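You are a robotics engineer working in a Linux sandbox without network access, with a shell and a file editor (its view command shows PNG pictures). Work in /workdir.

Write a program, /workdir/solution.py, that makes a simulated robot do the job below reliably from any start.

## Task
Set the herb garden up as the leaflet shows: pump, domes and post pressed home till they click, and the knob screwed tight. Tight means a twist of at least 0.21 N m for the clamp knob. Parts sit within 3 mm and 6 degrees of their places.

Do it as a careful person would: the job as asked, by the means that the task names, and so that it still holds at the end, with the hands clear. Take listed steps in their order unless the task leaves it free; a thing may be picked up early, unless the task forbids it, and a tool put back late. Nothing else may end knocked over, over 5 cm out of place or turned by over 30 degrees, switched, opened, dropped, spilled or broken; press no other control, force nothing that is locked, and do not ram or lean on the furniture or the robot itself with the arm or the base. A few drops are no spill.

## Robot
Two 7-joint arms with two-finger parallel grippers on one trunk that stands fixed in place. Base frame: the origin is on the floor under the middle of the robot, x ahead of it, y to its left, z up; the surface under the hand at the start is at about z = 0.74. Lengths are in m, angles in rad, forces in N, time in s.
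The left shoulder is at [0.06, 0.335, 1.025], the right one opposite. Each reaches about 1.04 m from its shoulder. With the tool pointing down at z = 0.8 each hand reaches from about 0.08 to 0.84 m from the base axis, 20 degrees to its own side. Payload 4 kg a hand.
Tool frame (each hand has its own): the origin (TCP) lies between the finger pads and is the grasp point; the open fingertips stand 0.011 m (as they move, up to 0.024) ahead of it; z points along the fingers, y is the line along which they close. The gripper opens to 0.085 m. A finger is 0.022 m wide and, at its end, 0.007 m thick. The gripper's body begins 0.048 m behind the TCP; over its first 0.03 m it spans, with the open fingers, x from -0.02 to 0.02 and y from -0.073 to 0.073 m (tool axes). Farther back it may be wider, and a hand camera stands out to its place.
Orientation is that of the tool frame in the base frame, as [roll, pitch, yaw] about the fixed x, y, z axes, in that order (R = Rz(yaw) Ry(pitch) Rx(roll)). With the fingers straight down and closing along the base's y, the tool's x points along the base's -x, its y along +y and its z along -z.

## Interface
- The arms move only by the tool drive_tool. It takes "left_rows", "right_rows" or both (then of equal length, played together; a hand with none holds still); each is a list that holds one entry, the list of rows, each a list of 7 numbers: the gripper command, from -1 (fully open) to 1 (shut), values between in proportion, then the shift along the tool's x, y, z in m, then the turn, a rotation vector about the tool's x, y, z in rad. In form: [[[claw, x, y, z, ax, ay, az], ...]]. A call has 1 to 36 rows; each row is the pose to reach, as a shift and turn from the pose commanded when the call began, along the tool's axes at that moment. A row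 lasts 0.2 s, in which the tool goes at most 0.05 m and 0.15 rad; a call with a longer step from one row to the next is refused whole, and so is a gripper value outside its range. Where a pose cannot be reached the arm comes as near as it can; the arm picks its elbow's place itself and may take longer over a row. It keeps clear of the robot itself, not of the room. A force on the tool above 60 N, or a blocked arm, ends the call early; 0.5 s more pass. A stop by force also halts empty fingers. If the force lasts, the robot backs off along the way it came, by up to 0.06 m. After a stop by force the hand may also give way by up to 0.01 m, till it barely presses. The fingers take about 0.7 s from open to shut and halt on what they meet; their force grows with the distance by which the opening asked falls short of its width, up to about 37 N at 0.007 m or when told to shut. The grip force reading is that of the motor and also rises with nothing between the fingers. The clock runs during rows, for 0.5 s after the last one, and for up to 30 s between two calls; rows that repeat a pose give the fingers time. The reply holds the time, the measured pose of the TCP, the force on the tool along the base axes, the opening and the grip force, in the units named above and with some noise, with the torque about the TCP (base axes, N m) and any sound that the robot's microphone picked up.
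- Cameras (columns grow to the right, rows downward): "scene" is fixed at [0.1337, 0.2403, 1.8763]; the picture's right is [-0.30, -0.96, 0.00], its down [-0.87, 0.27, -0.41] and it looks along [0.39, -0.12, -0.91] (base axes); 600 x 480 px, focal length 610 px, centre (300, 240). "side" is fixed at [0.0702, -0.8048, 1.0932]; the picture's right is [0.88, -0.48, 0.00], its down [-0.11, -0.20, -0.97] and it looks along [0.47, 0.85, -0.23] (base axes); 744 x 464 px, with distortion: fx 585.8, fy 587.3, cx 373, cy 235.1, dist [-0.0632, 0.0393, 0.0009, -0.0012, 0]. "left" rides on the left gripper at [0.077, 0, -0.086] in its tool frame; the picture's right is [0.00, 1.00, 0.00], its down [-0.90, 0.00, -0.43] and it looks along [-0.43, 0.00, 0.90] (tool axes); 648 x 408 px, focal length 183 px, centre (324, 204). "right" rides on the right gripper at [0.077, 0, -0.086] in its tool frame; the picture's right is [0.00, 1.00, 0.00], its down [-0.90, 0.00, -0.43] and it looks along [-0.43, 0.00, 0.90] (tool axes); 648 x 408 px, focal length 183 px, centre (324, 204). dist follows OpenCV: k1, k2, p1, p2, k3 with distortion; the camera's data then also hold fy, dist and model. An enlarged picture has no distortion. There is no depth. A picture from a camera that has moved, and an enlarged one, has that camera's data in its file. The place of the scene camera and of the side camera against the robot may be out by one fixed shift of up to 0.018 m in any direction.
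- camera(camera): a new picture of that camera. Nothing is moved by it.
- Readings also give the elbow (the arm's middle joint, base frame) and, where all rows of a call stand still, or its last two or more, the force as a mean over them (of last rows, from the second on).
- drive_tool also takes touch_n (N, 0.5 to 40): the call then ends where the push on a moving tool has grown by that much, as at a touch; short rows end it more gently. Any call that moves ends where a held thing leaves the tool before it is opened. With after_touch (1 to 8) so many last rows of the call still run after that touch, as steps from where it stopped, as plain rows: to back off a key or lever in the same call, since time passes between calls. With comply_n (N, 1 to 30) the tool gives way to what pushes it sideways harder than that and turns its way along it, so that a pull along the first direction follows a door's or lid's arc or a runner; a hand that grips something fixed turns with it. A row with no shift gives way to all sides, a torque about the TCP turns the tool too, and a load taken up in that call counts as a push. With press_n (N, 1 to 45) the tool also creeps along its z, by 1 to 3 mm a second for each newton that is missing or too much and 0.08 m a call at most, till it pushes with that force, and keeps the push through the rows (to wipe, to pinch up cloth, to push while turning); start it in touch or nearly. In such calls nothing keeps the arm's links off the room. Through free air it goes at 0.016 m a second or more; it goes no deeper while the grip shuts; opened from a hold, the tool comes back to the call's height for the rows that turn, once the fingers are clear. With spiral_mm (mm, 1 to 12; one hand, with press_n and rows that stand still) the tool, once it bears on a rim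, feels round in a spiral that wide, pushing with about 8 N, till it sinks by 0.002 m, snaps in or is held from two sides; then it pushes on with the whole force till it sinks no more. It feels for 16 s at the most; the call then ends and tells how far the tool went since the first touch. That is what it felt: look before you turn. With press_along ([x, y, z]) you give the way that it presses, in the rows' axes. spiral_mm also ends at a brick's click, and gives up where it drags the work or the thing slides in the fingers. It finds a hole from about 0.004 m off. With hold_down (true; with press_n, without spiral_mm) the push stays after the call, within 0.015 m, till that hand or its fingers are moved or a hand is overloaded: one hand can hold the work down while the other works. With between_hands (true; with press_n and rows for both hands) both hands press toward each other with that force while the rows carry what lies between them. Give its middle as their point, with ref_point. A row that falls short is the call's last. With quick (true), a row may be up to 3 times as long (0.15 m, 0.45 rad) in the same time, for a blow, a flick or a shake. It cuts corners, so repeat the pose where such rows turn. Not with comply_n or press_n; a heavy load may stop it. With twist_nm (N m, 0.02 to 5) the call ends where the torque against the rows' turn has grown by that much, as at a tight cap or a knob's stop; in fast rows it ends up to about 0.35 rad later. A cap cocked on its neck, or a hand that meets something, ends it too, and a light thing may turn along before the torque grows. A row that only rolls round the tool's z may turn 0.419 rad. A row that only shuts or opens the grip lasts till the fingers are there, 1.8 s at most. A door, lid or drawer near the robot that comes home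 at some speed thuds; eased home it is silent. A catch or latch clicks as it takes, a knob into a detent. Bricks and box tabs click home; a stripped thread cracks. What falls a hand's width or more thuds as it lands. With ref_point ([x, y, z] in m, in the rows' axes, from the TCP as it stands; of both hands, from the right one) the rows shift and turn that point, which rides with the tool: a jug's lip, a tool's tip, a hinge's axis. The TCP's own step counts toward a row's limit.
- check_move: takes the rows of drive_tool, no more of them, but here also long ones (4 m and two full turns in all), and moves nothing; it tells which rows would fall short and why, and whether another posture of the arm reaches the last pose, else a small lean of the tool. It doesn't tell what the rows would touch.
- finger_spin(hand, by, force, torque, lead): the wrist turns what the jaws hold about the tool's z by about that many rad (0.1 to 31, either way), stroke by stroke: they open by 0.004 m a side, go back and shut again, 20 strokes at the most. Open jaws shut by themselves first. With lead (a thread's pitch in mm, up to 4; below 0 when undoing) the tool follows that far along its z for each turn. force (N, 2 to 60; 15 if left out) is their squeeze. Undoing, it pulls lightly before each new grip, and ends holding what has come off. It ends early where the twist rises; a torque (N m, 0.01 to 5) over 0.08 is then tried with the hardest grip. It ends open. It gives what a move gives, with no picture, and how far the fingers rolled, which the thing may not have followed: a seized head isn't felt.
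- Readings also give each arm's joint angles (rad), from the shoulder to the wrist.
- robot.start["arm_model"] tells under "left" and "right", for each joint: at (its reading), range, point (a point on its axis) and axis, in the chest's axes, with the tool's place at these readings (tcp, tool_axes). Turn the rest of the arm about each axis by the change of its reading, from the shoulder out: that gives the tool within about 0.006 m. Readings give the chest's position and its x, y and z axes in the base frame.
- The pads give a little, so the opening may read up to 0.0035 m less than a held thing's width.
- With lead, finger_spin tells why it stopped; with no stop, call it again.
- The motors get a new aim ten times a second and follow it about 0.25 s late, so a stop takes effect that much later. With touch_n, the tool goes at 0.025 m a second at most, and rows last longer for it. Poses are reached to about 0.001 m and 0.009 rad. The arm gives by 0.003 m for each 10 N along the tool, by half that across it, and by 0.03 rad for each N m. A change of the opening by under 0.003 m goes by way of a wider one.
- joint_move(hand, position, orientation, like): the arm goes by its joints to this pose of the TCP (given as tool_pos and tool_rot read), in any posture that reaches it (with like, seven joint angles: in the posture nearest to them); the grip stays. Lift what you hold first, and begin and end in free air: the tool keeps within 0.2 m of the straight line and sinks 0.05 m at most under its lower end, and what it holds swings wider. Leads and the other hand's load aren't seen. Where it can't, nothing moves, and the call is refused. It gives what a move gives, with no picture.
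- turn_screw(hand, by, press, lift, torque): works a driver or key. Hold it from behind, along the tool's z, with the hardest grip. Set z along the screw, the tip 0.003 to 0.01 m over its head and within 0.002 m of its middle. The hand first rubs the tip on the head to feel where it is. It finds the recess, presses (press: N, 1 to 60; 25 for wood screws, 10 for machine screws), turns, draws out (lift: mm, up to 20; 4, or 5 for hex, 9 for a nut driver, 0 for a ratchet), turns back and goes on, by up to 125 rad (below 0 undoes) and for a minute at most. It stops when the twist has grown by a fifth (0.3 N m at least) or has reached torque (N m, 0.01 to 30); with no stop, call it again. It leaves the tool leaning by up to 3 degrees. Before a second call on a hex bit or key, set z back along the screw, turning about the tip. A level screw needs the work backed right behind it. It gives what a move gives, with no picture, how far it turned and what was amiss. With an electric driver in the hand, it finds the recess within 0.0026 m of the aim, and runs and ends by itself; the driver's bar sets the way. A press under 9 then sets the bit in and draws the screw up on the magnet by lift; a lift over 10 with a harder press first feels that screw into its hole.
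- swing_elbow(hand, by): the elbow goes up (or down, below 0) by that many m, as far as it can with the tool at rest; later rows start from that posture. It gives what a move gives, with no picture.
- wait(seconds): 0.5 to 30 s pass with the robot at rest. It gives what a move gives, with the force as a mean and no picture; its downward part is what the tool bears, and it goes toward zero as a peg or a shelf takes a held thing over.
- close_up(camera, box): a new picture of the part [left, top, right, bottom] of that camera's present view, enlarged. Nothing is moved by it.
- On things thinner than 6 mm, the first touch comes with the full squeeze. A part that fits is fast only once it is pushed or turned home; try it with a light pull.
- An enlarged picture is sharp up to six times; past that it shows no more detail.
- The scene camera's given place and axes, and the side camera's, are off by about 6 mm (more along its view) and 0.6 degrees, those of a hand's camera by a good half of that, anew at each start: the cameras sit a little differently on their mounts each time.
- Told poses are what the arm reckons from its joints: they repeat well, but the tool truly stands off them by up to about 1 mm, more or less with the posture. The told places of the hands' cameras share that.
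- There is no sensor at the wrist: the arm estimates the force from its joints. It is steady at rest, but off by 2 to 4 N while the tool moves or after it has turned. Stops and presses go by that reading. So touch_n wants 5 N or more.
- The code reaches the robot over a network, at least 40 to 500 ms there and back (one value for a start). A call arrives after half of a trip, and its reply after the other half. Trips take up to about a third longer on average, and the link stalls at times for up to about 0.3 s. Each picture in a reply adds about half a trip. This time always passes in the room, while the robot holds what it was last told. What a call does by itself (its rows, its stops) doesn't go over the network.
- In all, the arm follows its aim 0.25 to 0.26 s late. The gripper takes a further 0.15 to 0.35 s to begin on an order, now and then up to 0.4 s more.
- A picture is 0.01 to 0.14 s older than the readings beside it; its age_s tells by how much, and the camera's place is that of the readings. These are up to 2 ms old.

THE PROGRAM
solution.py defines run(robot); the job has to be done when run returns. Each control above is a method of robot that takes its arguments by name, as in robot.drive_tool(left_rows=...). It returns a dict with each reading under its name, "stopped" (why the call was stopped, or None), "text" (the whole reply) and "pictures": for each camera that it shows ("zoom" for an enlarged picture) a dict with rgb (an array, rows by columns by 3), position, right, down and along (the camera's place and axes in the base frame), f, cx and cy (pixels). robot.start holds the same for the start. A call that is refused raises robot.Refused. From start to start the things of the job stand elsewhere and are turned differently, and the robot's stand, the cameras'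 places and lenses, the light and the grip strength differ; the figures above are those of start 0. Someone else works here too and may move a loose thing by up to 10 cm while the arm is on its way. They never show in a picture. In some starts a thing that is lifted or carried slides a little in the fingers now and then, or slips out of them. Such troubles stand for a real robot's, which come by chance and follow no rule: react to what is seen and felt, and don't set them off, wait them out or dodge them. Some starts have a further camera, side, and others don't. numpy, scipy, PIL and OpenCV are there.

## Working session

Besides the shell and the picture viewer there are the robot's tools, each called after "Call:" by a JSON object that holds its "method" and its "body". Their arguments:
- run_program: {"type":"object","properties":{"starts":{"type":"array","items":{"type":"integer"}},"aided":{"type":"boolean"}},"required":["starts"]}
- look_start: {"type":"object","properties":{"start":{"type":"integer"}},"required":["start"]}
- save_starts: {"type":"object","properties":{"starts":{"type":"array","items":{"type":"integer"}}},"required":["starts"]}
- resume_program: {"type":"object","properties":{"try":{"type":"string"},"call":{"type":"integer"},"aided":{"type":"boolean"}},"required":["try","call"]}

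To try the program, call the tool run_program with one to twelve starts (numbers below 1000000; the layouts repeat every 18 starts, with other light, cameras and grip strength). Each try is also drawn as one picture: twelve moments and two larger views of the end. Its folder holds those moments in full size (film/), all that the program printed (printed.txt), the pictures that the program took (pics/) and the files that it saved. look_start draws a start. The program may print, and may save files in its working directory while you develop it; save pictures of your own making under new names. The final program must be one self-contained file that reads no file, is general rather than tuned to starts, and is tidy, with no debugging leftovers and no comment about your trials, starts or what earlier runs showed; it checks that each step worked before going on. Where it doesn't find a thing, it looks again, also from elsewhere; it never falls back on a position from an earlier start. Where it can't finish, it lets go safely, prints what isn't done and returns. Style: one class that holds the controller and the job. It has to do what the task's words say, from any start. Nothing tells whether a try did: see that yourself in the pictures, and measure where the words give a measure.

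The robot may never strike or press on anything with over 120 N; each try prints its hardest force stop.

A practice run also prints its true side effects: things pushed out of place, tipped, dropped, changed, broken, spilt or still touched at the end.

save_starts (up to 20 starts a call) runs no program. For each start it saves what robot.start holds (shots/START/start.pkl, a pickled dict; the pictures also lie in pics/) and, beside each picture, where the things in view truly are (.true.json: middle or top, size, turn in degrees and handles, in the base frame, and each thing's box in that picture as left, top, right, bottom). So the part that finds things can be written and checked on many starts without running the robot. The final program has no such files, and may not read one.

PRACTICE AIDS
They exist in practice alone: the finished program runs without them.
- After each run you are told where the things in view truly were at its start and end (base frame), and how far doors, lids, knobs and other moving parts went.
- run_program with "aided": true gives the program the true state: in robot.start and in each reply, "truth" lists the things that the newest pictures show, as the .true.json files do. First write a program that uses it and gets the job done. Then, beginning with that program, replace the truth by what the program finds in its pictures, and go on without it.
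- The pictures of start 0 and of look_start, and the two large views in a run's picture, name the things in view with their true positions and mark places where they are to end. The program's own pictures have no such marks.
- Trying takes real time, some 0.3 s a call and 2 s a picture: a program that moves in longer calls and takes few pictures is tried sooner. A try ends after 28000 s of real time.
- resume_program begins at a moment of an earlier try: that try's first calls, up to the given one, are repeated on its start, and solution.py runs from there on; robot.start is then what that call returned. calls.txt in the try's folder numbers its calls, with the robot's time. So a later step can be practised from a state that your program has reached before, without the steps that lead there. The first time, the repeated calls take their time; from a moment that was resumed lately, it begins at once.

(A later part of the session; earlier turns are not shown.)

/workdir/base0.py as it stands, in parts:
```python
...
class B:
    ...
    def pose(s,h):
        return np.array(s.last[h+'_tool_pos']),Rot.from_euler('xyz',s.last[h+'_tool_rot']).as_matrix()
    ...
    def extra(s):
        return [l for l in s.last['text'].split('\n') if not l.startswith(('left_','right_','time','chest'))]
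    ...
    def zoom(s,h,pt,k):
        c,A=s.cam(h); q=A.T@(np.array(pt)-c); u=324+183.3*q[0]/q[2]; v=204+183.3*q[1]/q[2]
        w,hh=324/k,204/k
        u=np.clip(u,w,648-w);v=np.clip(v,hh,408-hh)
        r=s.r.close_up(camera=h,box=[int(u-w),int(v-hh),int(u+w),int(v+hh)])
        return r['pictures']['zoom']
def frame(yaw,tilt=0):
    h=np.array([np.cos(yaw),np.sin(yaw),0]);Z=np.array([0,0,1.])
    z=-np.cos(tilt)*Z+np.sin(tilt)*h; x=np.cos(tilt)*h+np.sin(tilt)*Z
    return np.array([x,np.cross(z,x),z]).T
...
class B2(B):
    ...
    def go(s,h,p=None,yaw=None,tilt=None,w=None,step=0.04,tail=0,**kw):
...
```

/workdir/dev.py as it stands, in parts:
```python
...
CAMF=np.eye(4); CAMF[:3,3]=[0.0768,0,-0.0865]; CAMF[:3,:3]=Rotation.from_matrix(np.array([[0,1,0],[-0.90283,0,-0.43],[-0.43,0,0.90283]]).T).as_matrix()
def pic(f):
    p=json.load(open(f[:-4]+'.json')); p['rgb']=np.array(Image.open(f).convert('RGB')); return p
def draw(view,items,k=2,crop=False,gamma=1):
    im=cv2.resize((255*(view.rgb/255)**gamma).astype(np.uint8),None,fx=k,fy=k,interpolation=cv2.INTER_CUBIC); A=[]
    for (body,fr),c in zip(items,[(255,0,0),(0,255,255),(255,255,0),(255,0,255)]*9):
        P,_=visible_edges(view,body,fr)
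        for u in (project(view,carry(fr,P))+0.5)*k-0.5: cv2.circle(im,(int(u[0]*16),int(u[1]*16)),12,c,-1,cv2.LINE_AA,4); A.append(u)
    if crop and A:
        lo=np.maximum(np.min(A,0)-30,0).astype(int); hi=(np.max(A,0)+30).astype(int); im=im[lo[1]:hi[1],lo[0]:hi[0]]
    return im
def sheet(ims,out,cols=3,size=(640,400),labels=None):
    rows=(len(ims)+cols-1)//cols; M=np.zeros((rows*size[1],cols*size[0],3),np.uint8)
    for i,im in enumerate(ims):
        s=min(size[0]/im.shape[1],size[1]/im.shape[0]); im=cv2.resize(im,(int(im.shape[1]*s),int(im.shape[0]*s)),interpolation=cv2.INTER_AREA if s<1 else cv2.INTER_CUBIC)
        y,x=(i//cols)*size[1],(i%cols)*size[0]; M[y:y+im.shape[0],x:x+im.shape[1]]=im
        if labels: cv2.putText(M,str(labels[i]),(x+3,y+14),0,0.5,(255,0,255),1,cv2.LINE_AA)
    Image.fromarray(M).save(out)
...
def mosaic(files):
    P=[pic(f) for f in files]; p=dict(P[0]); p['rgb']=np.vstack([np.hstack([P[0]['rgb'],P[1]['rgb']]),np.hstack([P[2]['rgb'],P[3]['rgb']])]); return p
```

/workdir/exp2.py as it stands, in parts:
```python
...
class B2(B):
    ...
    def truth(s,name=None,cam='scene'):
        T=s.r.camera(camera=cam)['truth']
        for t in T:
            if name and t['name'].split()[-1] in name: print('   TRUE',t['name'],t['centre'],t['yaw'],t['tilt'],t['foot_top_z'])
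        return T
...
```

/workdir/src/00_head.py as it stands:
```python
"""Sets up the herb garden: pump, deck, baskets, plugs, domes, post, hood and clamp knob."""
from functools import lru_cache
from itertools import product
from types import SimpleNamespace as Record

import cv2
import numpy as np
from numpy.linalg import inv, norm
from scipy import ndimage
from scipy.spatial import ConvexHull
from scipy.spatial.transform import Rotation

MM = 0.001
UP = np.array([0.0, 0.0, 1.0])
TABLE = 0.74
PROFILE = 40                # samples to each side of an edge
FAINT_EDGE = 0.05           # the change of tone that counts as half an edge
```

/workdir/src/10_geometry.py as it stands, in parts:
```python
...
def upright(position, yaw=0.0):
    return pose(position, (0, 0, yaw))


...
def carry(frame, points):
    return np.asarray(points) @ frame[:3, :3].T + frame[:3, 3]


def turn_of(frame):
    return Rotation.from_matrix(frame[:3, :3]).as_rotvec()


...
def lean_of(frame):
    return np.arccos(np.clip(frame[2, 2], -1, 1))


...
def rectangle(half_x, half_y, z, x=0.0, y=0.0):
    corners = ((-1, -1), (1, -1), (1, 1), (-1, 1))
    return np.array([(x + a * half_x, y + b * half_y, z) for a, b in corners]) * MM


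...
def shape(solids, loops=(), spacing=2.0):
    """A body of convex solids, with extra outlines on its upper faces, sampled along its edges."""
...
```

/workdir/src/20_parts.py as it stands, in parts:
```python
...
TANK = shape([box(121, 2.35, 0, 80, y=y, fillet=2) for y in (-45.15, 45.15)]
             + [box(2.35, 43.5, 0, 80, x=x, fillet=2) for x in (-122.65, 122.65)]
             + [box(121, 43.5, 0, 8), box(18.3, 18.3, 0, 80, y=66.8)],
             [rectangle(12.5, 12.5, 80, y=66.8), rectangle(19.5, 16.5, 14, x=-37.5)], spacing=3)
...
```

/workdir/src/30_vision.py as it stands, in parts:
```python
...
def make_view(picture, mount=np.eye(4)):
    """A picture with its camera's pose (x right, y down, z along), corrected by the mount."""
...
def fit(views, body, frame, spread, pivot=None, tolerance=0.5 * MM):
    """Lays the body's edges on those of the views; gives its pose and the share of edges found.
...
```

View /workdir/v/a.png

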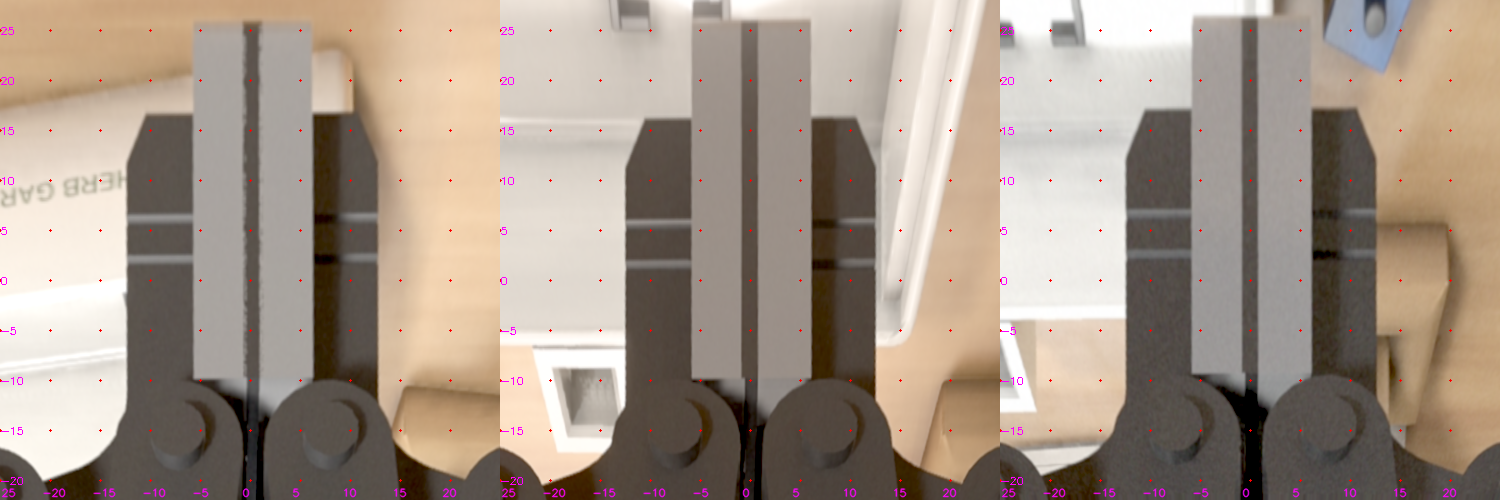

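```bash
cd /workdir && cat base0.py > solution.py && cat >> solution.py <<'E'
import sys,json
def run(robot):
    sys.stdout=open('log.txt','w',buffering=1)
    b=B2(robot)
    for h,s in(('left',1),('right',-1)):
        b.go(h,[*b.cmd[h][0][:2],1.10],w=0)
        b.last=robot.joint_move(hand=h,position=[0.22,s*0.66,1.10],orientation=[float(x) for x in Rot.from_matrix(frame(s*1.1)).as_euler('xyz')],like=[-1.1,0.2,0,1.6,0,1.3,0])
        print(b.last['time'],b.pose(h)[0],b.last[h+'_joint angles'],b.last[h+'_elbow'],b.extra())
        b.cmd[h]=b.pose(h); b.yt[h]=(s*1.1,0)
    for h in ('left','right'): robot.close_up(camera=h,box=[264,203,384,279])
    T=[]
    for y in (0,236):
        for x in (0,295): T+=robot.close_up(camera='scene',box=[x,y,x+300,y+240])['truth']
    json.dump(list({str(t):t for t in T}.values()),open('truth.json','w'))
    c=np.array([t for t in T if 'tank' in t['name']][0]['centre'])
    for h,s in(('right',-1),('left',1)):
        sh=np.array([0.06,s*.335]); d=np.linalg.norm(c[:2]-sh); u=(c[:2]-sh)/d; az=np.arctan2(u[1],u[0])
        for turn in (s*1.3,0,-s*1.3):
            b.go(h,[*(sh+u*min(d-.1,.58)),1.05],az+turn,0 if turn else 0.6,tail=1); b.zoom(h,c,3)
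            print(b.last[h+'_joint angles'],b.last[h+'_elbow'])
        if h=='right': b.go(h,[0.22,s*0.66,1.08],s*1.1)
E
```

```text
(no output)
```

Call:
{"method": "run_program", "body": {"starts": [11,12,13,14,15,16,17,7], "aided": true}}

```text
start 11: the program ran to its end; ended at 52 s after 23 calls; force stops 0; side effects: none; picture: runs/011_start11/film.png
truly, at the start (base frame, m): herb garden tank middle [0.759, 0.15, 0.78], turned -79.0 degrees; planting deck middle [0.463, 0.487, 0.746], turned -100.0 degrees; net basket middle [0.571, 0.335, 0.765], turned -80.0 degrees; basil seed plug middle [0.512, 0.144, 0.769], turned -152.0 degrees; net basket middle [0.408, 0.121, 0.765], turned -137.0 degrees; basil seed plug middle [0.806, -0.046, 0.769], turned -25.0 degrees; net basket middle [0.619, 0.138, 0.765], turned -168.0 degrees; basil seed plug middle [0.616, -0.207, 0.769], turned -177.0 degrees; grow light hood middle [0.744, 0.57, 0.75], turned -88.0 degrees; water pump middle [0.717, 0.357, 0.755], turned 82.0 degrees; grow dome middle [0.704, -0.126, 0.76], turned -88.0 degrees; grow dome middle [0.585, 0.023, 0.76], turned -98.0 degrees; grow dome middle [0.504, 0.004, 0.76], turned -62.0 degrees; lamp post middle [0.839, 0.471, 0.847], turned -87.0 degrees; clamp knob middle [0.524, -0.127, 0.75], turned 112.0 degrees
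truly, at the end (base frame, m): herb garden tank middle [0.759, 0.15, 0.78], turned -79.0 degrees; planting deck middle [0.463, 0.487, 0.746], turned -100.0 degrees; net basket middle [0.571, 0.335, 0.765], turned -80.0 degrees; basil seed plug middle [0.512, 0.144, 0.769], turned -152.0 degrees; net basket middle [0.408, 0.121, 0.765], turned -137.0 degrees; basil seed plug middle [0.806, -0.046, 0.769], turned -25.0 degrees; net basket middle [0.619, 0.138, 0.765], turned -168.0 degrees; basil seed plug middle [0.616, -0.207, 0.769], turned -177.0 degrees; grow light hood middle [0.744, 0.57, 0.75], turned -88.0 degrees; water pump middle [0.717, 0.357, 0.755], turned 82.0 degrees; grow dome middle [0.704, -0.126, 0.76], turned -88.0 degrees; grow dome middle [0.585, 0.023, 0.76], turned -98.0 degrees; grow dome middle [0.504, 0.004, 0.76], turned -62.0 degrees; lamp post middle [0.839, 0.471, 0.847], turned -87.0 degrees; clamp knob middle [0.524, -0.127, 0.75], turned 112.0 degrees; herb garden leaflet middle [0.986, 0.181, 0.873], turned -86.0 degrees

start 12: the program ran to its end; ended at 58 s after 23 calls; force stops 0; side effects: none; picture: runs/011_start12/film.png
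truly, at the start (base frame, m): herb garden tank middle [0.674, 0.089, 0.78], turned 97.0 degrees; planting deck middle [0.519, 0.396, 0.746], turned -133.0 degrees; net basket middle [0.354, -0.107, 0.765], turned -2.0 degrees; basil seed plug middle [0.528, 0.176, 0.769], turned -20.0 degrees; net basket middle [0.717, -0.23, 0.765], turned -31.0 degrees; basil seed plug middle [0.453, -0.054, 0.769], turned 52.0 degrees; net basket middle [0.632, -0.359, 0.765], turned -79.0 degrees; basil seed plug middle [0.59, -0.217, 0.769], turned 15.0 degrees; grow light hood middle [0.719, 0.37, 0.75], turned -96.0 degrees; water pump middle [0.587, -0.113, 0.755], turned -30.0 degrees; grow dome middle [0.677, -0.13, 0.76], turned -16.0 degrees; grow dome middle [0.541, -0.353, 0.76], turned -151.0 degrees; grow dome middle [0.722, -0.333, 0.76], turned -153.0 degrees; lamp post middle [0.846, 0.298, 0.847], turned -65.0 degrees; clamp knob middle [0.524, -0.109, 0.75], turned -111.0 degrees
truly, at the end (base frame, m): herb garden tank middle [0.674, 0.089, 0.78], turned 97.0 degrees; planting deck middle [0.519, 0.396, 0.746], turned -133.0 degrees; net basket middle [0.354, -0.107, 0.765], turned -2.0 degrees; basil seed plug middle [0.528, 0.176, 0.769], turned -20.0 degrees; net basket middle [0.717, -0.23, 0.765], turned -31.0 degrees; basil seed plug middle [0.453, -0.054, 0.769], turned 52.0 degrees; net basket middle [0.632, -0.359, 0.765], turned -79.0 degrees; basil seed plug middle [0.59, -0.217, 0.769], turned 15.0 degrees; grow light hood middle [0.719, 0.37, 0.75], turned -96.0 degrees; water pump middle [0.587, -0.113, 0.755], turned -30.0 degrees; grow dome middle [0.677, -0.13, 0.76], turned -16.0 degrees; grow dome middle [0.541, -0.353, 0.76], turned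 -151.0 degrees; grow dome middle [0.722, -0.333, 0.76], turned -153.0 degrees; lamp post middle [0.846, 0.298, 0.847], turned -65.0 degrees; clamp knob middle [0.524, -0.109, 0.75], turned -111.0 degrees; packing block middle [0.846, 0.298, 0.757], turned -65.0 degrees

start 13: the program ran to its end; ended at 48 s after 23 calls; force stops 0; side effects: none; picture: runs/011_start13/film.png
truly, at the start (base frame, m): herb garden tank middle [0.642, 0.074, 0.78], turned -90.0 degrees; planting deck middle [0.467, 0.372, 0.746], turned -54.0 degrees; net basket middle [0.504, 0.156, 0.765], turned -143.0 degrees; basil seed plug middle [0.765, 0.109, 0.769], turned -135.0 degrees; net basket middle [0.607, -0.378, 0.765], turned 77.0 degrees; basil seed plug middle [0.755, -0.11, 0.769], turned 119.0 degrees; net basket middle [0.74, -0.222, 0.765], turned 66.0 degrees; basil seed plug middle [0.814, -0.35, 0.769], turned -155.0 degrees; grow light hood middle [0.733, 0.429, 0.75], turned -5.0 degrees; water pump middle [0.348, 0.145, 0.755], turned -90.0 degrees; grow dome middle [0.409, -0.257, 0.76], turned -11.0 degrees; grow dome middle [0.506, 0.04, 0.76], turned 164.0 degrees; grow dome middle [0.556, -0.273, 0.76], turned 154.0 degrees; lamp post middle [0.696, 0.263, 0.847], turned -80.0 degrees; clamp knob middle [0.619, -0.122, 0.75], turned 87.0 degrees; packing block middle [0.696, 0.263, 0.757], turned -80.0 degrees
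truly, at the end (base frame, m): herb garden tank middle [0.642, 0.074, 0.78], turned -90.0 degrees; planting deck middle [0.467, 0.372, 0.746], turned -54.0 degrees; net basket middle [0.504, 0.156, 0.765], turned -143.0 degrees; basil seed plug middle [0.765, 0.109, 0.769], turned -135.0 degrees; net basket middle [0.607, -0.378, 0.765], turned 77.0 degrees; basil seed plug middle [0.755, -0.11, 0.769], turned 119.0 degrees; net basket middle [0.74, -0.222, 0.765], turned 66.0 degrees; basil seed plug middle [0.814, -0.35, 0.769], turned -155.0 degrees; grow light hood middle [0.733, 0.429, 0.75], turned -5.0 degrees; water pump middle [0.348, 0.145, 0.755], turned -90.0 degrees; grow dome middle [0.409, -0.257, 0.76], turned -11.0 degrees; grow dome middle [0.506, 0.04, 0.76], turned 164.0 degrees; grow dome middle [0.556, -0.273, 0.76], turned 154.0 degrees; lamp post middle [0.696, 0.263, 0.847], turned -80.0 degrees; clamp knob middle [0.619, -0.122, 0.75], turned 87.0 degrees; packing block middle [0.696, 0.263, 0.757], turned -80.0 degrees

start 14: the program ran to its end; ended at 50 s after 23 calls; force stops 0; side effects: none; picture: runs/011_start14/film.png
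truly, at the start (base frame, m): herb garden tank middle [0.637, -0.008, 0.78], turned -2.0 degrees; planting deck middle [0.471, 0.4, 0.746], turned -122.0 degrees; net basket middle [0.683, -0.334, 0.765], turned -68.0 degrees; basil seed plug middle [0.573, 0.165, 0.769], turned -157.0 degrees; net basket middle [0.397, -0.037, 0.765], turned 176.0 degrees; basil seed plug middle [0.777, -0.294, 0.769], turned 12.0 degrees; net basket middle [0.52, -0.188, 0.765], turned 55.0 degrees; basil seed plug middle [0.709, -0.231, 0.769], turned -83.0 degrees; grow light hood middle [0.751, 0.425, 0.75], turned -73.0 degrees; water pump middle [0.475, 0.018, 0.755], turned 179.0 degrees; grow dome middle [0.753, 0.112, 0.76], turned -83.0 degrees; grow dome middle [0.666, -0.164, 0.76], turned -10.0 degrees; grow dome middle [0.57, -0.298, 0.76], turned -99.0 degrees; lamp post middle [0.879, 0.241, 0.847], turned -66.0 degrees; clamp knob middle [0.393, 0.076, 0.75], turned -97.0 degrees
truly, at the end (base frame, m): herb garden tank middle [0.637, -0.008, 0.78], turned -2.0 degrees; planting deck middle [0.471, 0.4, 0.746], turned -122.0 degrees; net basket middle [0.683, -0.334, 0.765], turned -68.0 degrees; basil seed plug middle [0.573, 0.165, 0.769], turned -157.0 degrees; net basket middle [0.397, -0.037, 0.765], turned 176.0 degrees; basil seed plug middle [0.777, -0.294, 0.769], turned 12.0 degrees; net basket middle [0.52, -0.188, 0.765], turned 55.0 degrees; basil seed plug middle [0.709, -0.231, 0.769], turned -83.0 degrees; grow light hood middle [0.751, 0.425, 0.75], turned -73.0 degrees; water pump middle [0.475, 0.018, 0.755], turned 179.0 degrees; grow dome middle [0.753, 0.112, 0.76], turned -83.0 degrees; grow dome middle [0.666, -0.164, 0.76], turned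 -10.0 degrees; grow dome middle [0.57, -0.298, 0.76], turned -99.0 degrees; lamp post middle [0.879, 0.241, 0.847], turned -66.0 degrees; clamp knob middle [0.393, 0.076, 0.75], turned -97.0 degrees

start 15: the program ran to its end; ended at 56 s after 23 calls; force stops 0; side effects: none; picture: runs/011_start15/film.png
truly, at the start (base frame, m): herb garden tank middle [0.7, 0.2, 0.78], turned -23.0 degrees; planting deck middle [0.468, 0.412, 0.746], turned 166.0 degrees; net basket middle [0.438, -0.064, 0.765], turned 158.0 degrees; basil seed plug middle [0.731, -0.011, 0.769], turned -159.0 degrees; net basket middle [0.665, -0.332, 0.765], turned 107.0 degrees; basil seed plug middle [0.711, -0.131, 0.769], turned -130.0 degrees; net basket middle [0.526, -0.171, 0.765], turned -37.0 degrees; basil seed plug middle [0.524, 0.032, 0.769], turned 8.0 degrees; grow light hood middle [0.689, 0.471, 0.75], turned -88.0 degrees; water pump middle [0.487, 0.193, 0.755], turned 23.0 degrees; grow dome middle [0.789, -0.122, 0.76], turned -112.0 degrees; grow dome middle [0.409, 0.076, 0.76], turned -110.0 degrees; grow dome middle [0.759, -0.272, 0.76], turned -24.0 degrees; lamp post middle [0.802, 0.381, 0.847], turned -98.0 degrees; clamp knob middle [0.578, -0.033, 0.75], turned 51.0 degrees; packing block middle [0.802, 0.381, 0.757], turned -98.0 degrees
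truly, at the end (base frame, m): herb garden tank middle [0.7, 0.2, 0.78], turned -23.0 degrees; planting deck middle [0.468, 0.412, 0.746], turned 166.0 degrees; net basket middle [0.438, -0.064, 0.765], turned 158.0 degrees; basil seed plug middle [0.731, -0.011, 0.769], turned -159.0 degrees; net basket middle [0.665, -0.332, 0.765], turned 107.0 degrees; basil seed plug middle [0.711, -0.131, 0.769], turned -130.0 degrees; net basket middle [0.526, -0.171, 0.765], turned -37.0 degrees; basil seed plug middle [0.524, 0.032, 0.769], turned 8.0 degrees; grow light hood middle [0.689, 0.471, 0.75], turned -88.0 degrees; water pump middle [0.487, 0.193, 0.755], turned 23.0 degrees; grow dome middle [0.789, -0.122, 0.76], turned -112.0 degrees; grow dome middle [0.409, 0.076, 0.76], turned -110.0 degrees; grow dome middle [0.759, -0.272, 0.76], turned -24.0 degrees; lamp post middle [0.802, 0.381, 0.847], turned -98.0 degrees; clamp knob middle [0.578, -0.033, 0.75], turned 51.0 degrees; packing block middle [0.802, 0.381, 0.757], turned -98.0 degrees

start 16: the program ran to its end; ended at 46 s after 23 calls; force stops 0; side effects: none; picture: runs/011_start16/film.png
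truly, at the start (base frame, m): herb garden tank middle [0.666, 0.118, 0.78], turned -6.0 degrees; planting deck middle [0.43, 0.38, 0.746], turned 5.0 degrees; net basket middle [0.449, -0.112, 0.765], turned -156.0 degrees; basil seed plug middle [0.477, -0.021, 0.769], turned -58.0 degrees; net basket middle [0.477, -0.21, 0.765], turned -131.0 degrees; basil seed plug middle [0.553, -0.016, 0.769], turned -88.0 degrees; net basket middle [0.506, -0.366, 0.765], turned -48.0 degrees; basil seed plug middle [0.641, -0.4, 0.769], turned -124.0 degrees; grow light hood middle [0.694, 0.434, 0.75], turned 6.0 degrees; water pump middle [0.666, -0.075, 0.755], turned -144.0 degrees; grow dome middle [0.771, -0.041, 0.76], turned 29.0 degrees; grow dome middle [0.701, -0.247, 0.76], turned -107.0 degrees; grow dome middle [0.791, -0.189, 0.76], turned -172.0 degrees; lamp post middle [0.676, 0.284, 0.847], turned -94.0 degrees; clamp knob middle [0.515, 0.263, 0.75], turned 40.0 degrees; packing block middle [0.676, 0.284, 0.757], turned -94.0 degrees
truly, at the end (base frame, m): herb garden tank middle [0.666, 0.118, 0.78], turned -6.0 degrees; planting deck middle [0.43, 0.38, 0.746], turned 5.0 degrees; net basket middle [0.449, -0.112, 0.765], turned -156.0 degrees; basil seed plug middle [0.477, -0.021, 0.769], turned -58.0 degrees; net basket middle [0.477, -0.21, 0.765], turned -131.0 degrees; basil seed plug middle [0.553, -0.016, 0.769], turned -88.0 degrees; net basket middle [0.506, -0.366, 0.765], turned -48.0 degrees; basil seed plug middle [0.641, -0.4, 0.769], turned -124.0 degrees; grow light hood middle [0.694, 0.434, 0.75], turned 6.0 degrees; water pump middle [0.666, -0.075, 0.755], turned -144.0 degrees; grow dome middle [0.771, -0.041, 0.76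], turned 29.0 degrees; grow dome middle [0.701, -0.247, 0.76], turned -107.0 degrees; grow dome middle [0.791, -0.189, 0.76], turned -172.0 degrees; lamp post middle [0.676, 0.284, 0.847], turned -94.0 degrees; clamp knob middle [0.515, 0.263, 0.75], turned 40.0 degrees; packing block middle [0.676, 0.284, 0.757], turned -94.0 degrees

start 17: the program ran to its end; ended at 56 s after 23 calls; force stops 0; side effects: none; picture: runs/011_start17/film.png
truly, at the start (base frame, m): herb garden tank middle [0.688, 0.26, 0.78], turned -90.0 degrees; planting deck middle [0.432, 0.525, 0.746], turned 20.0 degrees; net basket middle [0.807, 0.255, 0.765], turned 101.0 degrees; basil seed plug middle [0.491, -0.01, 0.769], turned 135.0 degrees; net basket middle [0.557, 0.267, 0.765], turned -165.0 degrees; basil seed plug middle [0.516, 0.062, 0.769], turned -33.0 degrees; net basket middle [0.575, -0.036, 0.765], turned 31.0 degrees; basil seed plug middle [0.778, -0.188, 0.769], turned -103.0 degrees; grow light hood middle [0.775, 0.626, 0.75], turned -97.0 degrees; water pump middle [0.5, 0.389, 0.755], turned -133.0 degrees; grow dome middle [0.362, -0.05, 0.76], turned -140.0 degrees; grow dome middle [0.789, 0.073, 0.76], turned 95.0 degrees; grow dome middle [0.677, 0.019, 0.76], turned -3.0 degrees; lamp post middle [0.736, 0.444, 0.847], turned -77.0 degrees; clamp knob middle [0.462, 0.267, 0.75], turned 59.0 degrees; packing block middle [0.736, 0.444, 0.757], turned -77.0 degrees
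truly, at the end (base frame, m): herb garden tank middle [0.688, 0.26, 0.78], turned -90.0 degrees; planting deck middle [0.432, 0.525, 0.746], turned 20.0 degrees; net basket middle [0.807, 0.255, 0.765], turned 101.0 degrees; basil seed plug middle [0.491, -0.01, 0.769], turned 135.0 degrees; net basket middle [0.557, 0.267, 0.765], turned -165.0 degrees; basil seed plug middle [0.516, 0.062, 0.769], turned -33.0 degrees; net basket middle [0.575, -0.036, 0.765], turned 31.0 degrees; basil seed plug middle [0.778, -0.188, 0.769], turned -103.0 degrees; grow light hood middle [0.775, 0.626, 0.75], turned -97.0 degrees; water pump middle [0.5, 0.389, 0.755], turned -133.0 degrees; grow dome middle [0.362, -0.05, 0.76], turned -140.0 degrees; grow dome middle [0.789, 0.073, 0.76], turned 95.0 degrees; grow dome middle [0.677, 0.019, 0.76], turned -3.0 degrees; lamp post middle [0.736, 0.444, 0.847], turned -77.0 degrees; clamp knob middle [0.462, 0.267, 0.75], turned 59.0 degrees; packing block middle [0.736, 0.444, 0.757], turned -77.0 degrees

start 7: the program ran to its end; ended at 53 s after 23 calls; force stops 0; side effects: none; picture: runs/011_start7/film.png
truly, at the start (base frame, m): herb garden tank middle [0.637, 0.171, 0.78], turned -90.0 degrees; planting deck middle [0.428, 0.459, 0.746], turned 33.0 degrees; net basket middle [0.758, -0.057, 0.765], turned 88.0 degrees; basil seed plug middle [0.424, -0.115, 0.769], turned -60.0 degrees; net basket middle [0.576, -0.347, 0.765], turned -176.0 degrees; basil seed plug middle [0.666, 0.003, 0.769], turned 78.0 degrees; net basket middle [0.509, -0.117, 0.765], turned 64.0 degrees; basil seed plug middle [0.598, -0.17, 0.769], turned -169.0 degrees; grow light hood middle [0.637, 0.442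, 0.75], turned -83.0 degrees; water pump middle [0.419, 0.162, 0.755], turned -23.0 degrees; grow dome middle [0.758, 0.2, 0.76], turned 117.0 degrees; grow dome middle [0.511, 0.112, 0.76], turned 49.0 degrees; grow dome middle [0.795, -0.179, 0.76], turned -77.0 degrees; lamp post middle [0.776, 0.365, 0.847], turned -90.0 degrees; clamp knob middle [0.501, 0.188, 0.75], turned -139.0 degrees; packing block middle [0.776, 0.365, 0.757], turned -90.0 degrees
truly, at the end (base frame, m): herb garden tank middle [0.637, 0.171, 0.78], turned -90.0 degrees; planting deck middle [0.428, 0.459, 0.746], turned 33.0 degrees; net basket middle [0.758, -0.057, 0.765], turned 88.0 degrees; basil seed plug middle [0.424, -0.115, 0.769], turned -60.0 degrees; net basket middle [0.576, -0.347, 0.765], turned -176.0 degrees; basil seed plug middle [0.666, 0.003, 0.769], turned 78.0 degrees; net basket middle [0.509, -0.117, 0.765], turned 64.0 degrees; basil seed plug middle [0.598, -0.17, 0.769], turned -169.0 degrees; grow light hood middle [0.637, 0.442, 0.75], turned -83.0 degrees; water pump middle [0.419, 0.162, 0.755], turned -23.0 degrees; grow dome middle [0.758, 0.2, 0.76], turned 117.0 degrees; grow dome middle [0.511, 0.112, 0.76], turned 49.0 degrees; grow dome middle [0.795, -0.179, 0.76], turned -77.0 degrees; lamp post middle [0.776, 0.365, 0.847], turned -90.0 degrees; clamp knob middle [0.501, 0.188, 0.75], turned -139.0 degrees; packing block middle [0.776, 0.365, 0.757], turned -90.0 degrees
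```

```bash
cd /workdir && cut -c1-150 runs/011_start11/log.txt; cat >> src/20_parts.py <<'E'
SHUT_FINGERS = shape([box(11, 2.475, -13.6, 20.4, y=y) for y in (-3.225, 3.225)]
                     + [np.vstack([box(7.5, 12.55, -13, 11.7), rectangle(7.5, 10.5, 16.7)])], spacing=0.5)
E
cat >> src/30_vision.py <<'E'


def solve_mount(sightings, landmark=None):
    """The error of a camera's mount, and the bearing error that remains, from sightings of bodies.

    A sighting is (view, body, pose as seen, true pose); a true pose of None stands for the
    landmark, whose pose is known only roughly and is solved for as well.
    """
    def bearings(camera, frame, body):
        points = carry(inv(camera) @ frame, body.points[::5])
        return points / norm(points, axis=1, keepdims=True)

    def misfits(x):
        mount = pose(x[:3], x[3:6])
        errors = [bearings(view.frame, seen, body)
                  - bearings(view.frame @ mount, landmark @ pose(x[6:9], x[9:]) if true is None else true, body)
                  for view, body, seen, true in sightings]
        return np.concatenate([error.ravel() / len(error) ** 0.5 for error in errors] + [0.02 * x])

    result = least_squares(misfits, np.zeros(12), x_scale=0.01)
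    return pose(result.x[:3], result.x[3:6]), norm(result.fun[:-12]) / len(sightings) ** 0.5
E
sed -i 's/^from scipy.spatial import ConvexHull/from scipy.optimize import least_squares\nfrom scipy.spatial import ConvexHull/' src/00_head.py
cat >> dev.py <<'E'
OFFS={'tank':.0185,'hood':.030}
def true_things(T):
    out=[]
    for t in T:
        n=t['name'].split()[-1]; f=upright([*t['centre'][:2],t['foot_top_z'][0]],np.radians(t['yaw']))@pose((0,-OFFS.get(n,0),0)); out.append((n,f))
    return out
E
cat > /tmp/a.py <<'E'
exec(open('/workdir/dev.py').read())
import time
ims=[]
for s in (7,11,12,13,14,15,16,17):
    F=sorted(glob.glob(f'runs/011_start{s}/pics/*zoom.png')); T=dict(true_things(json.load(open(f'runs/011_start{s}/truth.json'))))['tank']
    for h,(a,b) in dict(L=(F[0],F[9:12]),R=(F[1],F[6:9])).items():
        t0=time.time()
        v=make_view(pic(a)); tool=v.frame@inv(CAMF)
        seen,sc=fit([v],SHUT_FINGERS,tool,[.012,.012,.012,.006,.006,.006],tolerance=.15*MM)
        S=[(v,SHUT_FINGERS,seen,tool)]; scs=[sc]
        if s==7: ims.append(draw(v,[(SHUT_FINGERS,seen)],crop=True))
        for f in b:
            v=make_view(pic(f)); seen,sc=fit([v],TANK,T,[.012,.012,.012,.015,.015,.02]); S.append((v,TANK,seen,None)); scs.append(sc)
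            if s==7: ims.append(draw(v,[(TANK,seen)],crop=True))
        M,r=solve_mount(S,T); M1,_=solve_mount(S[:1],T); M2,_=solve_mount(S[1:],T)
        print(s,h,np.round(scs,2),(M[:3,3]/MM).round(2),np.degrees(turn_of(M)).round(2),round(r*1000,2),'pad',(M1[:3,3]/MM).round(1),'tank',(M2[:3,3]/MM).round(1),np.degrees(turn_of(M2)).round(2),round(time.time()-t0,1))
sheet(ims[:4],'v/a.png',2,(800,500))
E
python /tmp/a.py
```

```text
t1.1 l [0.4683 0.336  1.1004] e [ 0.1 -0.3  0.4] [ 1. -0. -0.] F [2.7, -0.8, -2.0] M [-0.03, 0.25, -0.02] w 0.0 16.8 []
10.3 [0.2199 0.66   1.1   ] [-1.058, 0.124, 0.079, 1.552, -0.012, 1.464, 0.035] [0.081, 0.3791, 1.4421] []
t11.6 r [ 0.4469 -0.108   1.1004] e [0.1 0.  0.4] [ 4. -4.  2.] F [0.5, -0.1, 0.0] M [-0.19, -0.21, 0.01] w 0.0 17.0 []
19.6 [ 0.2199 -0.6605  1.1002] [-1.054, 0.129, 0.084, 1.546, -0.012, 1.47, 0.04] [0.0821, -0.3799, 1.442] []
t26.1 r [ 0.5362 -0.0041  1.0478] e [-0.3  0.3 -2.2] [-5. -0.  2.] F [3.1, -0.6, 1.4] M [0.2, 0.07, 0.82] w 0.0 17.3 []
[0.367, 0.744, -0.607, 0.864, 0.4, 1.63, -1.506] [0.3262, -0.2349, 1.337]
t29.7 r [ 0.5364 -0.0044  1.048 ] e [-0.1 -0.  -2. ] [-1. -3. -3.] F [2.6, -0.5, 3.4] M [0.02, 0.41, 0.89] w 0.0 17.0 []
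[-0.075, 0.431, -0.96, 1.688, 0.71, 0.681, -0.574] [0.2299, -0.3511, 1.4091]
t33.3 r [ 0.5367 -0.0039  1.0477] e [ 0.2  0.5 -2.3] [-1.  2. -5.] F [3.2, -1.5, 1.8] M [0.26, 0.24, 0.38] w 0.0 16.9 []
[0.229, 0.881, -1.147, 0.853, 0.796, 1.752, 0.901] [0.3749, -0.266, 1.297]
t39.9 r [ 0.2208 -0.6591  1.08  ] e [0.8 0.9 0. ] [-5. -2.  1.] F [3.1, -1.6, 1.7] M [0.28, 0.19, 0.67] w 0.0 16.8 []
t44.0 l [0.6201 0.1857 1.0493] e [-0.6 -0.9 -0.7] [ 1.  1. -4.] F [1.2, -1.7, 0.8] M [-0.15, 0.58, -0.28] w 0.0 16.4 []
[0.094, 0.71, -0.391, 0.859, 0.253, 1.611, -1.424] [0.3321, 0.3101, 1.345]
t47.5 l [0.6198 0.1863 1.0501] e [-0.9 -0.3  0.1] [-1.  1. -0.] F [3.2, -1.0, -0.1] M [-0.02, 0.66, -0.4] w 0.0 17.2 []
[-0.278, 0.36, -0.712, 1.681, 0.478, 0.621, -0.382] [0.197, 0.376, 1.42]
t51.1 l [0.62   0.1859 1.05  ] e [-0.7 -0.7  0. ] [ 2.  2. -1.] F [1.5, -0.5, -0.2] M [-0.13, 0.46, -0.32] w 0.0 17.3 []
[-0.079, 0.826, -0.955, 0.845, 0.649, 1.705, 0.976] [0.3638, 0.3619, 1.3139]
7 L [0.61 0.64 0.57 0.64] [-1.52  3.9   0.41] [ 0.19 -0.34 -0.02] 0.86 pad [-0.8  3.8  0.8] tank [-2.1  5.4  0.1] [ 0.4  -0.25 -0.02] 1.5
7 R [0.63 0.56 0.55 0.56] [-1.47 -0.42 -6.51] [ 0.18  0.18 -0.1 ] 0.59 pad [-1.1 -0.7 -6.5] tank [-0.8 -1.  -6.4] [ 0.11  0.09 -0.13] 1.3
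11 L [0.7  0.63 0.58 0.68] [ 3.52 -1.24  0.58] [0.01 0.03 0.18] 0.57 pad [ 3.3 -1.4  0.6] tank [ 2.5 -2.4  0.6] [-0.15  0.16  0.24] 1.4
11 R [0.75 0.59 0.61 0.63] [-2.29 -2.67  7.44] [-0.39 -0.07 -0.01] 0.61 pad [-2.8 -2.9  7.3] tank [-3.  -3.2  7.8] [-0.46  0.    0.04] 1.3
12 L [0.76 0.59 0.58 0.58] [-1.09 -2.72  1.88] [ 0.44 -0.02  0.26] 0.56 pad [-0.7 -3.1  1.5] tank [-0.6 -3.4  2.3] [ 0.36 -0.09  0.22] 1.4
12 R [0.7  0.52 0.57 0.61] [-2.35 -1.43 -2.7 ] [ 0.07 -0.2   0.03] 0.82 pad [-3.1 -1.3 -3. ] tank [-2.8 -0.7 -2.5] [ 0.18 -0.15  0.08] 1.4
13 L [0.69 0.55 0.56 0.59] [-2.81  0.13 -0.5 ] [-0.04 -0.37  0.  ] 1.11 pad [-3.4 -0.2 -0.9] tank [-2.5 -2.4 -0. ] [-0.38 -0.43  0.01] 1.3
13 R [0.74 0.57 0.63 0.63] [-1.86 -1.87  2.3 ] [ 0.37 -0.2   0.14] 4.16 pad [-1.4 -2.6  1.7] tank [ 6.4 -4.5  2.8] [ 0.03 -1.3  -0.2 ] 1.4
14 L [0.64 0.54 0.53 0.6 ] [ 4.55 -0.77 -3.67] [-0.3  -0.1   0.23] 0.91 pad [ 5.2 -0.8 -3.9] tank [ 4.4 -4.3 -3.2] [-0.78 -0.07  0.22] 1.5
14 R [0.67 0.63 0.5  0.53] [ 2.49  0.83 -1.65] [ 0.03 -0.18 -0.25] 0.84 pad [ 1.9  0.8 -2. ] tank [ 3.2 -0.4 -1.3] [-0.14 -0.29 -0.27] 1.1
15 L [0.61 0.53 0.45 0.53] [-0.75  1.17 -4.82] [ 0.15 -0.04 -0.25] 1.42 pad [-0.3  0.1 -6.2] tank [-0.2  5.1 -4. ] [ 0.74 -0.11 -0.27] 1.3
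15 R [0.64 0.58 0.58 0.46] [1.36 1.64 4.96] [ 0.15 -0.32  0.44] 2.79 pad [1.5 0.5 3.9] tank [-6.3  0.1  6.8] [0.02 0.53 0.55] 1.4
16 L [0.62 0.52 0.49 0.56] [ 2.48  1.14 -0.29] [-0.21  0.02  0.16] 1.0 pad [ 2.2  1.  -0.4] tank [ 3.1  0.6 -0.2] [-0.28 -0.07  0.14] 1.3
16 R [0.63 0.57 0.62 0.61] [ 0.58  0.38 -4.89] [-0.1  0.3 -0.2] 0.77 pad [ 0.1  0.1 -4.7] tank [-0.   0.3 -5. ] [-0.11  0.37 -0.14] 1.3
17 L [0.6  0.65 0.64 0.67] [-2.65  1.74 -3.48] [-0.13  0.25 -0.31] 0.74 pad [-3.3  1.6 -3.2] tank [-1.7  3.  -3.7] [ 0.05  0.12 -0.31] 1.2
17 R [0.6  0.57 0.61 0.69] [-0.03  3.15 -2.1 ] [-0.34 -0.27  0.01] 0.47 pad [-0.4  3.1 -2. ] tank [ 0.6  3.8 -2.3] [-0.26 -0.34  0.03] 1.2
```

View /workdir/v/a.png

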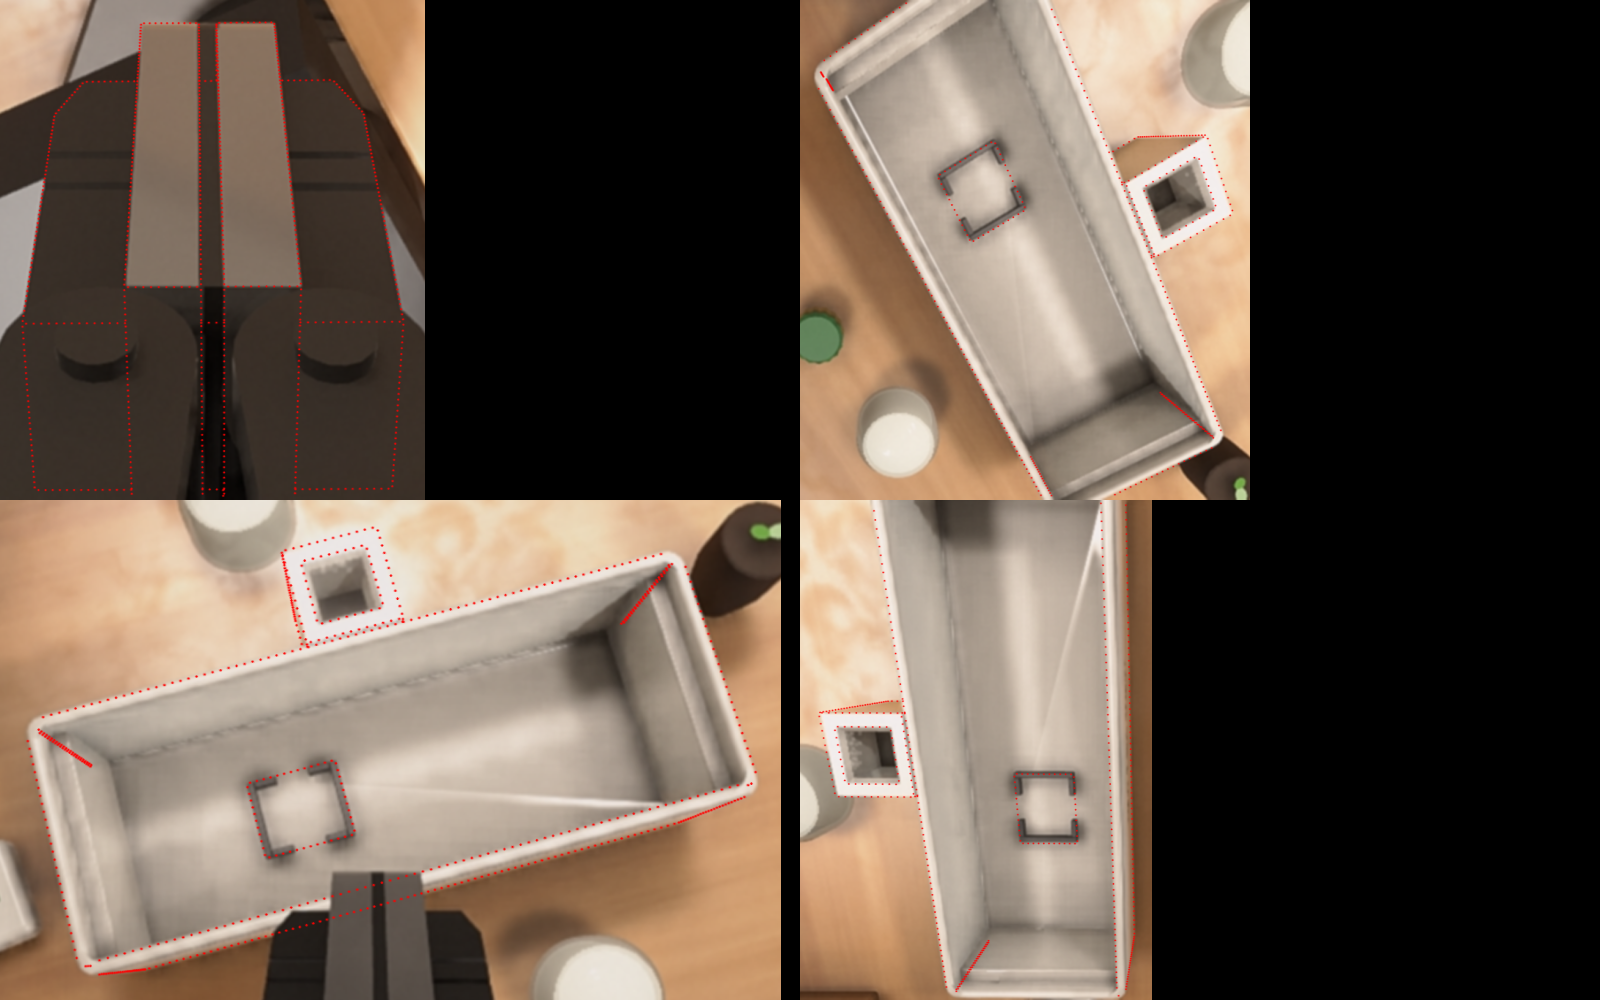

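```bash
cd /workdir && python - <<'E'
import json,glob
for s in range(18):
    for f in glob.glob(f'shots/{s}/pics/*.true.json')+glob.glob(f'shots/{s}/*.true.json'):
        d=json.load(open(f)); d=d if isinstance(d,list) else d.get('things',d)
        L=[t for t in d if 'leaflet' in t['name']]
        if L: print(s,L[0]); break
E
cat > /tmp/a.py <<'E'
exec(open('/workdir/dev.py').read())
S=shape([box(210,148.5,-1,0)],spacing=5)
ims=[]
for s,c in ((7,(0.821,0.10)),(4,(0.865,0.074))):
    v=make_view(pic(f'runs/010_start{s}/pics/000_left.png'),np.load(f'v/mount{s}.npy'))
    v2=make_view(pic(f'runs/010_start{s}/pics/001_zoom.png'),np.load(f'v/mount{s}.npy'))
    f=upright((*c,.74),-np.pi/2)@pose(turn=(np.radians(62),0,0))@pose((0,.1485,0))
    v3=make_view(mosaic(sorted(glob.glob(f'runs/010_start{s}/pics/*zoom.png'))[4:]))
    g,sc=fit([v3],S,f,[.03,.03,.03,.1,.05,.05],tolerance=1.5*MM)
    print(sc,carry(g,rectangle(210,148.5,0)),np.degrees(lean_of(g)))
    ims+=[draw(v,[(S,g)]),draw(v3,[(S,g)],crop=True)]
ims.append(pic('start0/pics/000_side.png')['rgb'])
sheet(ims,'v/a.png',3,(660,420))
E
python /tmp/a.py
```

```text
0.7377859916858375 [[ 0.8492  0.321   0.7169]
 [ 0.8573 -0.0988  0.7055]
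 [ 0.9735 -0.104   0.9788]
 [ 0.9654  0.3158  0.9902]] 67.00286041426857
0.9360303925741948 [[ 0.8511  0.292   0.7625]
 [ 0.8513 -0.128   0.7653]
 [ 1.0029 -0.1263  1.0207]
 [ 1.0027  0.2937  1.0179]] 59.31026530167833
```

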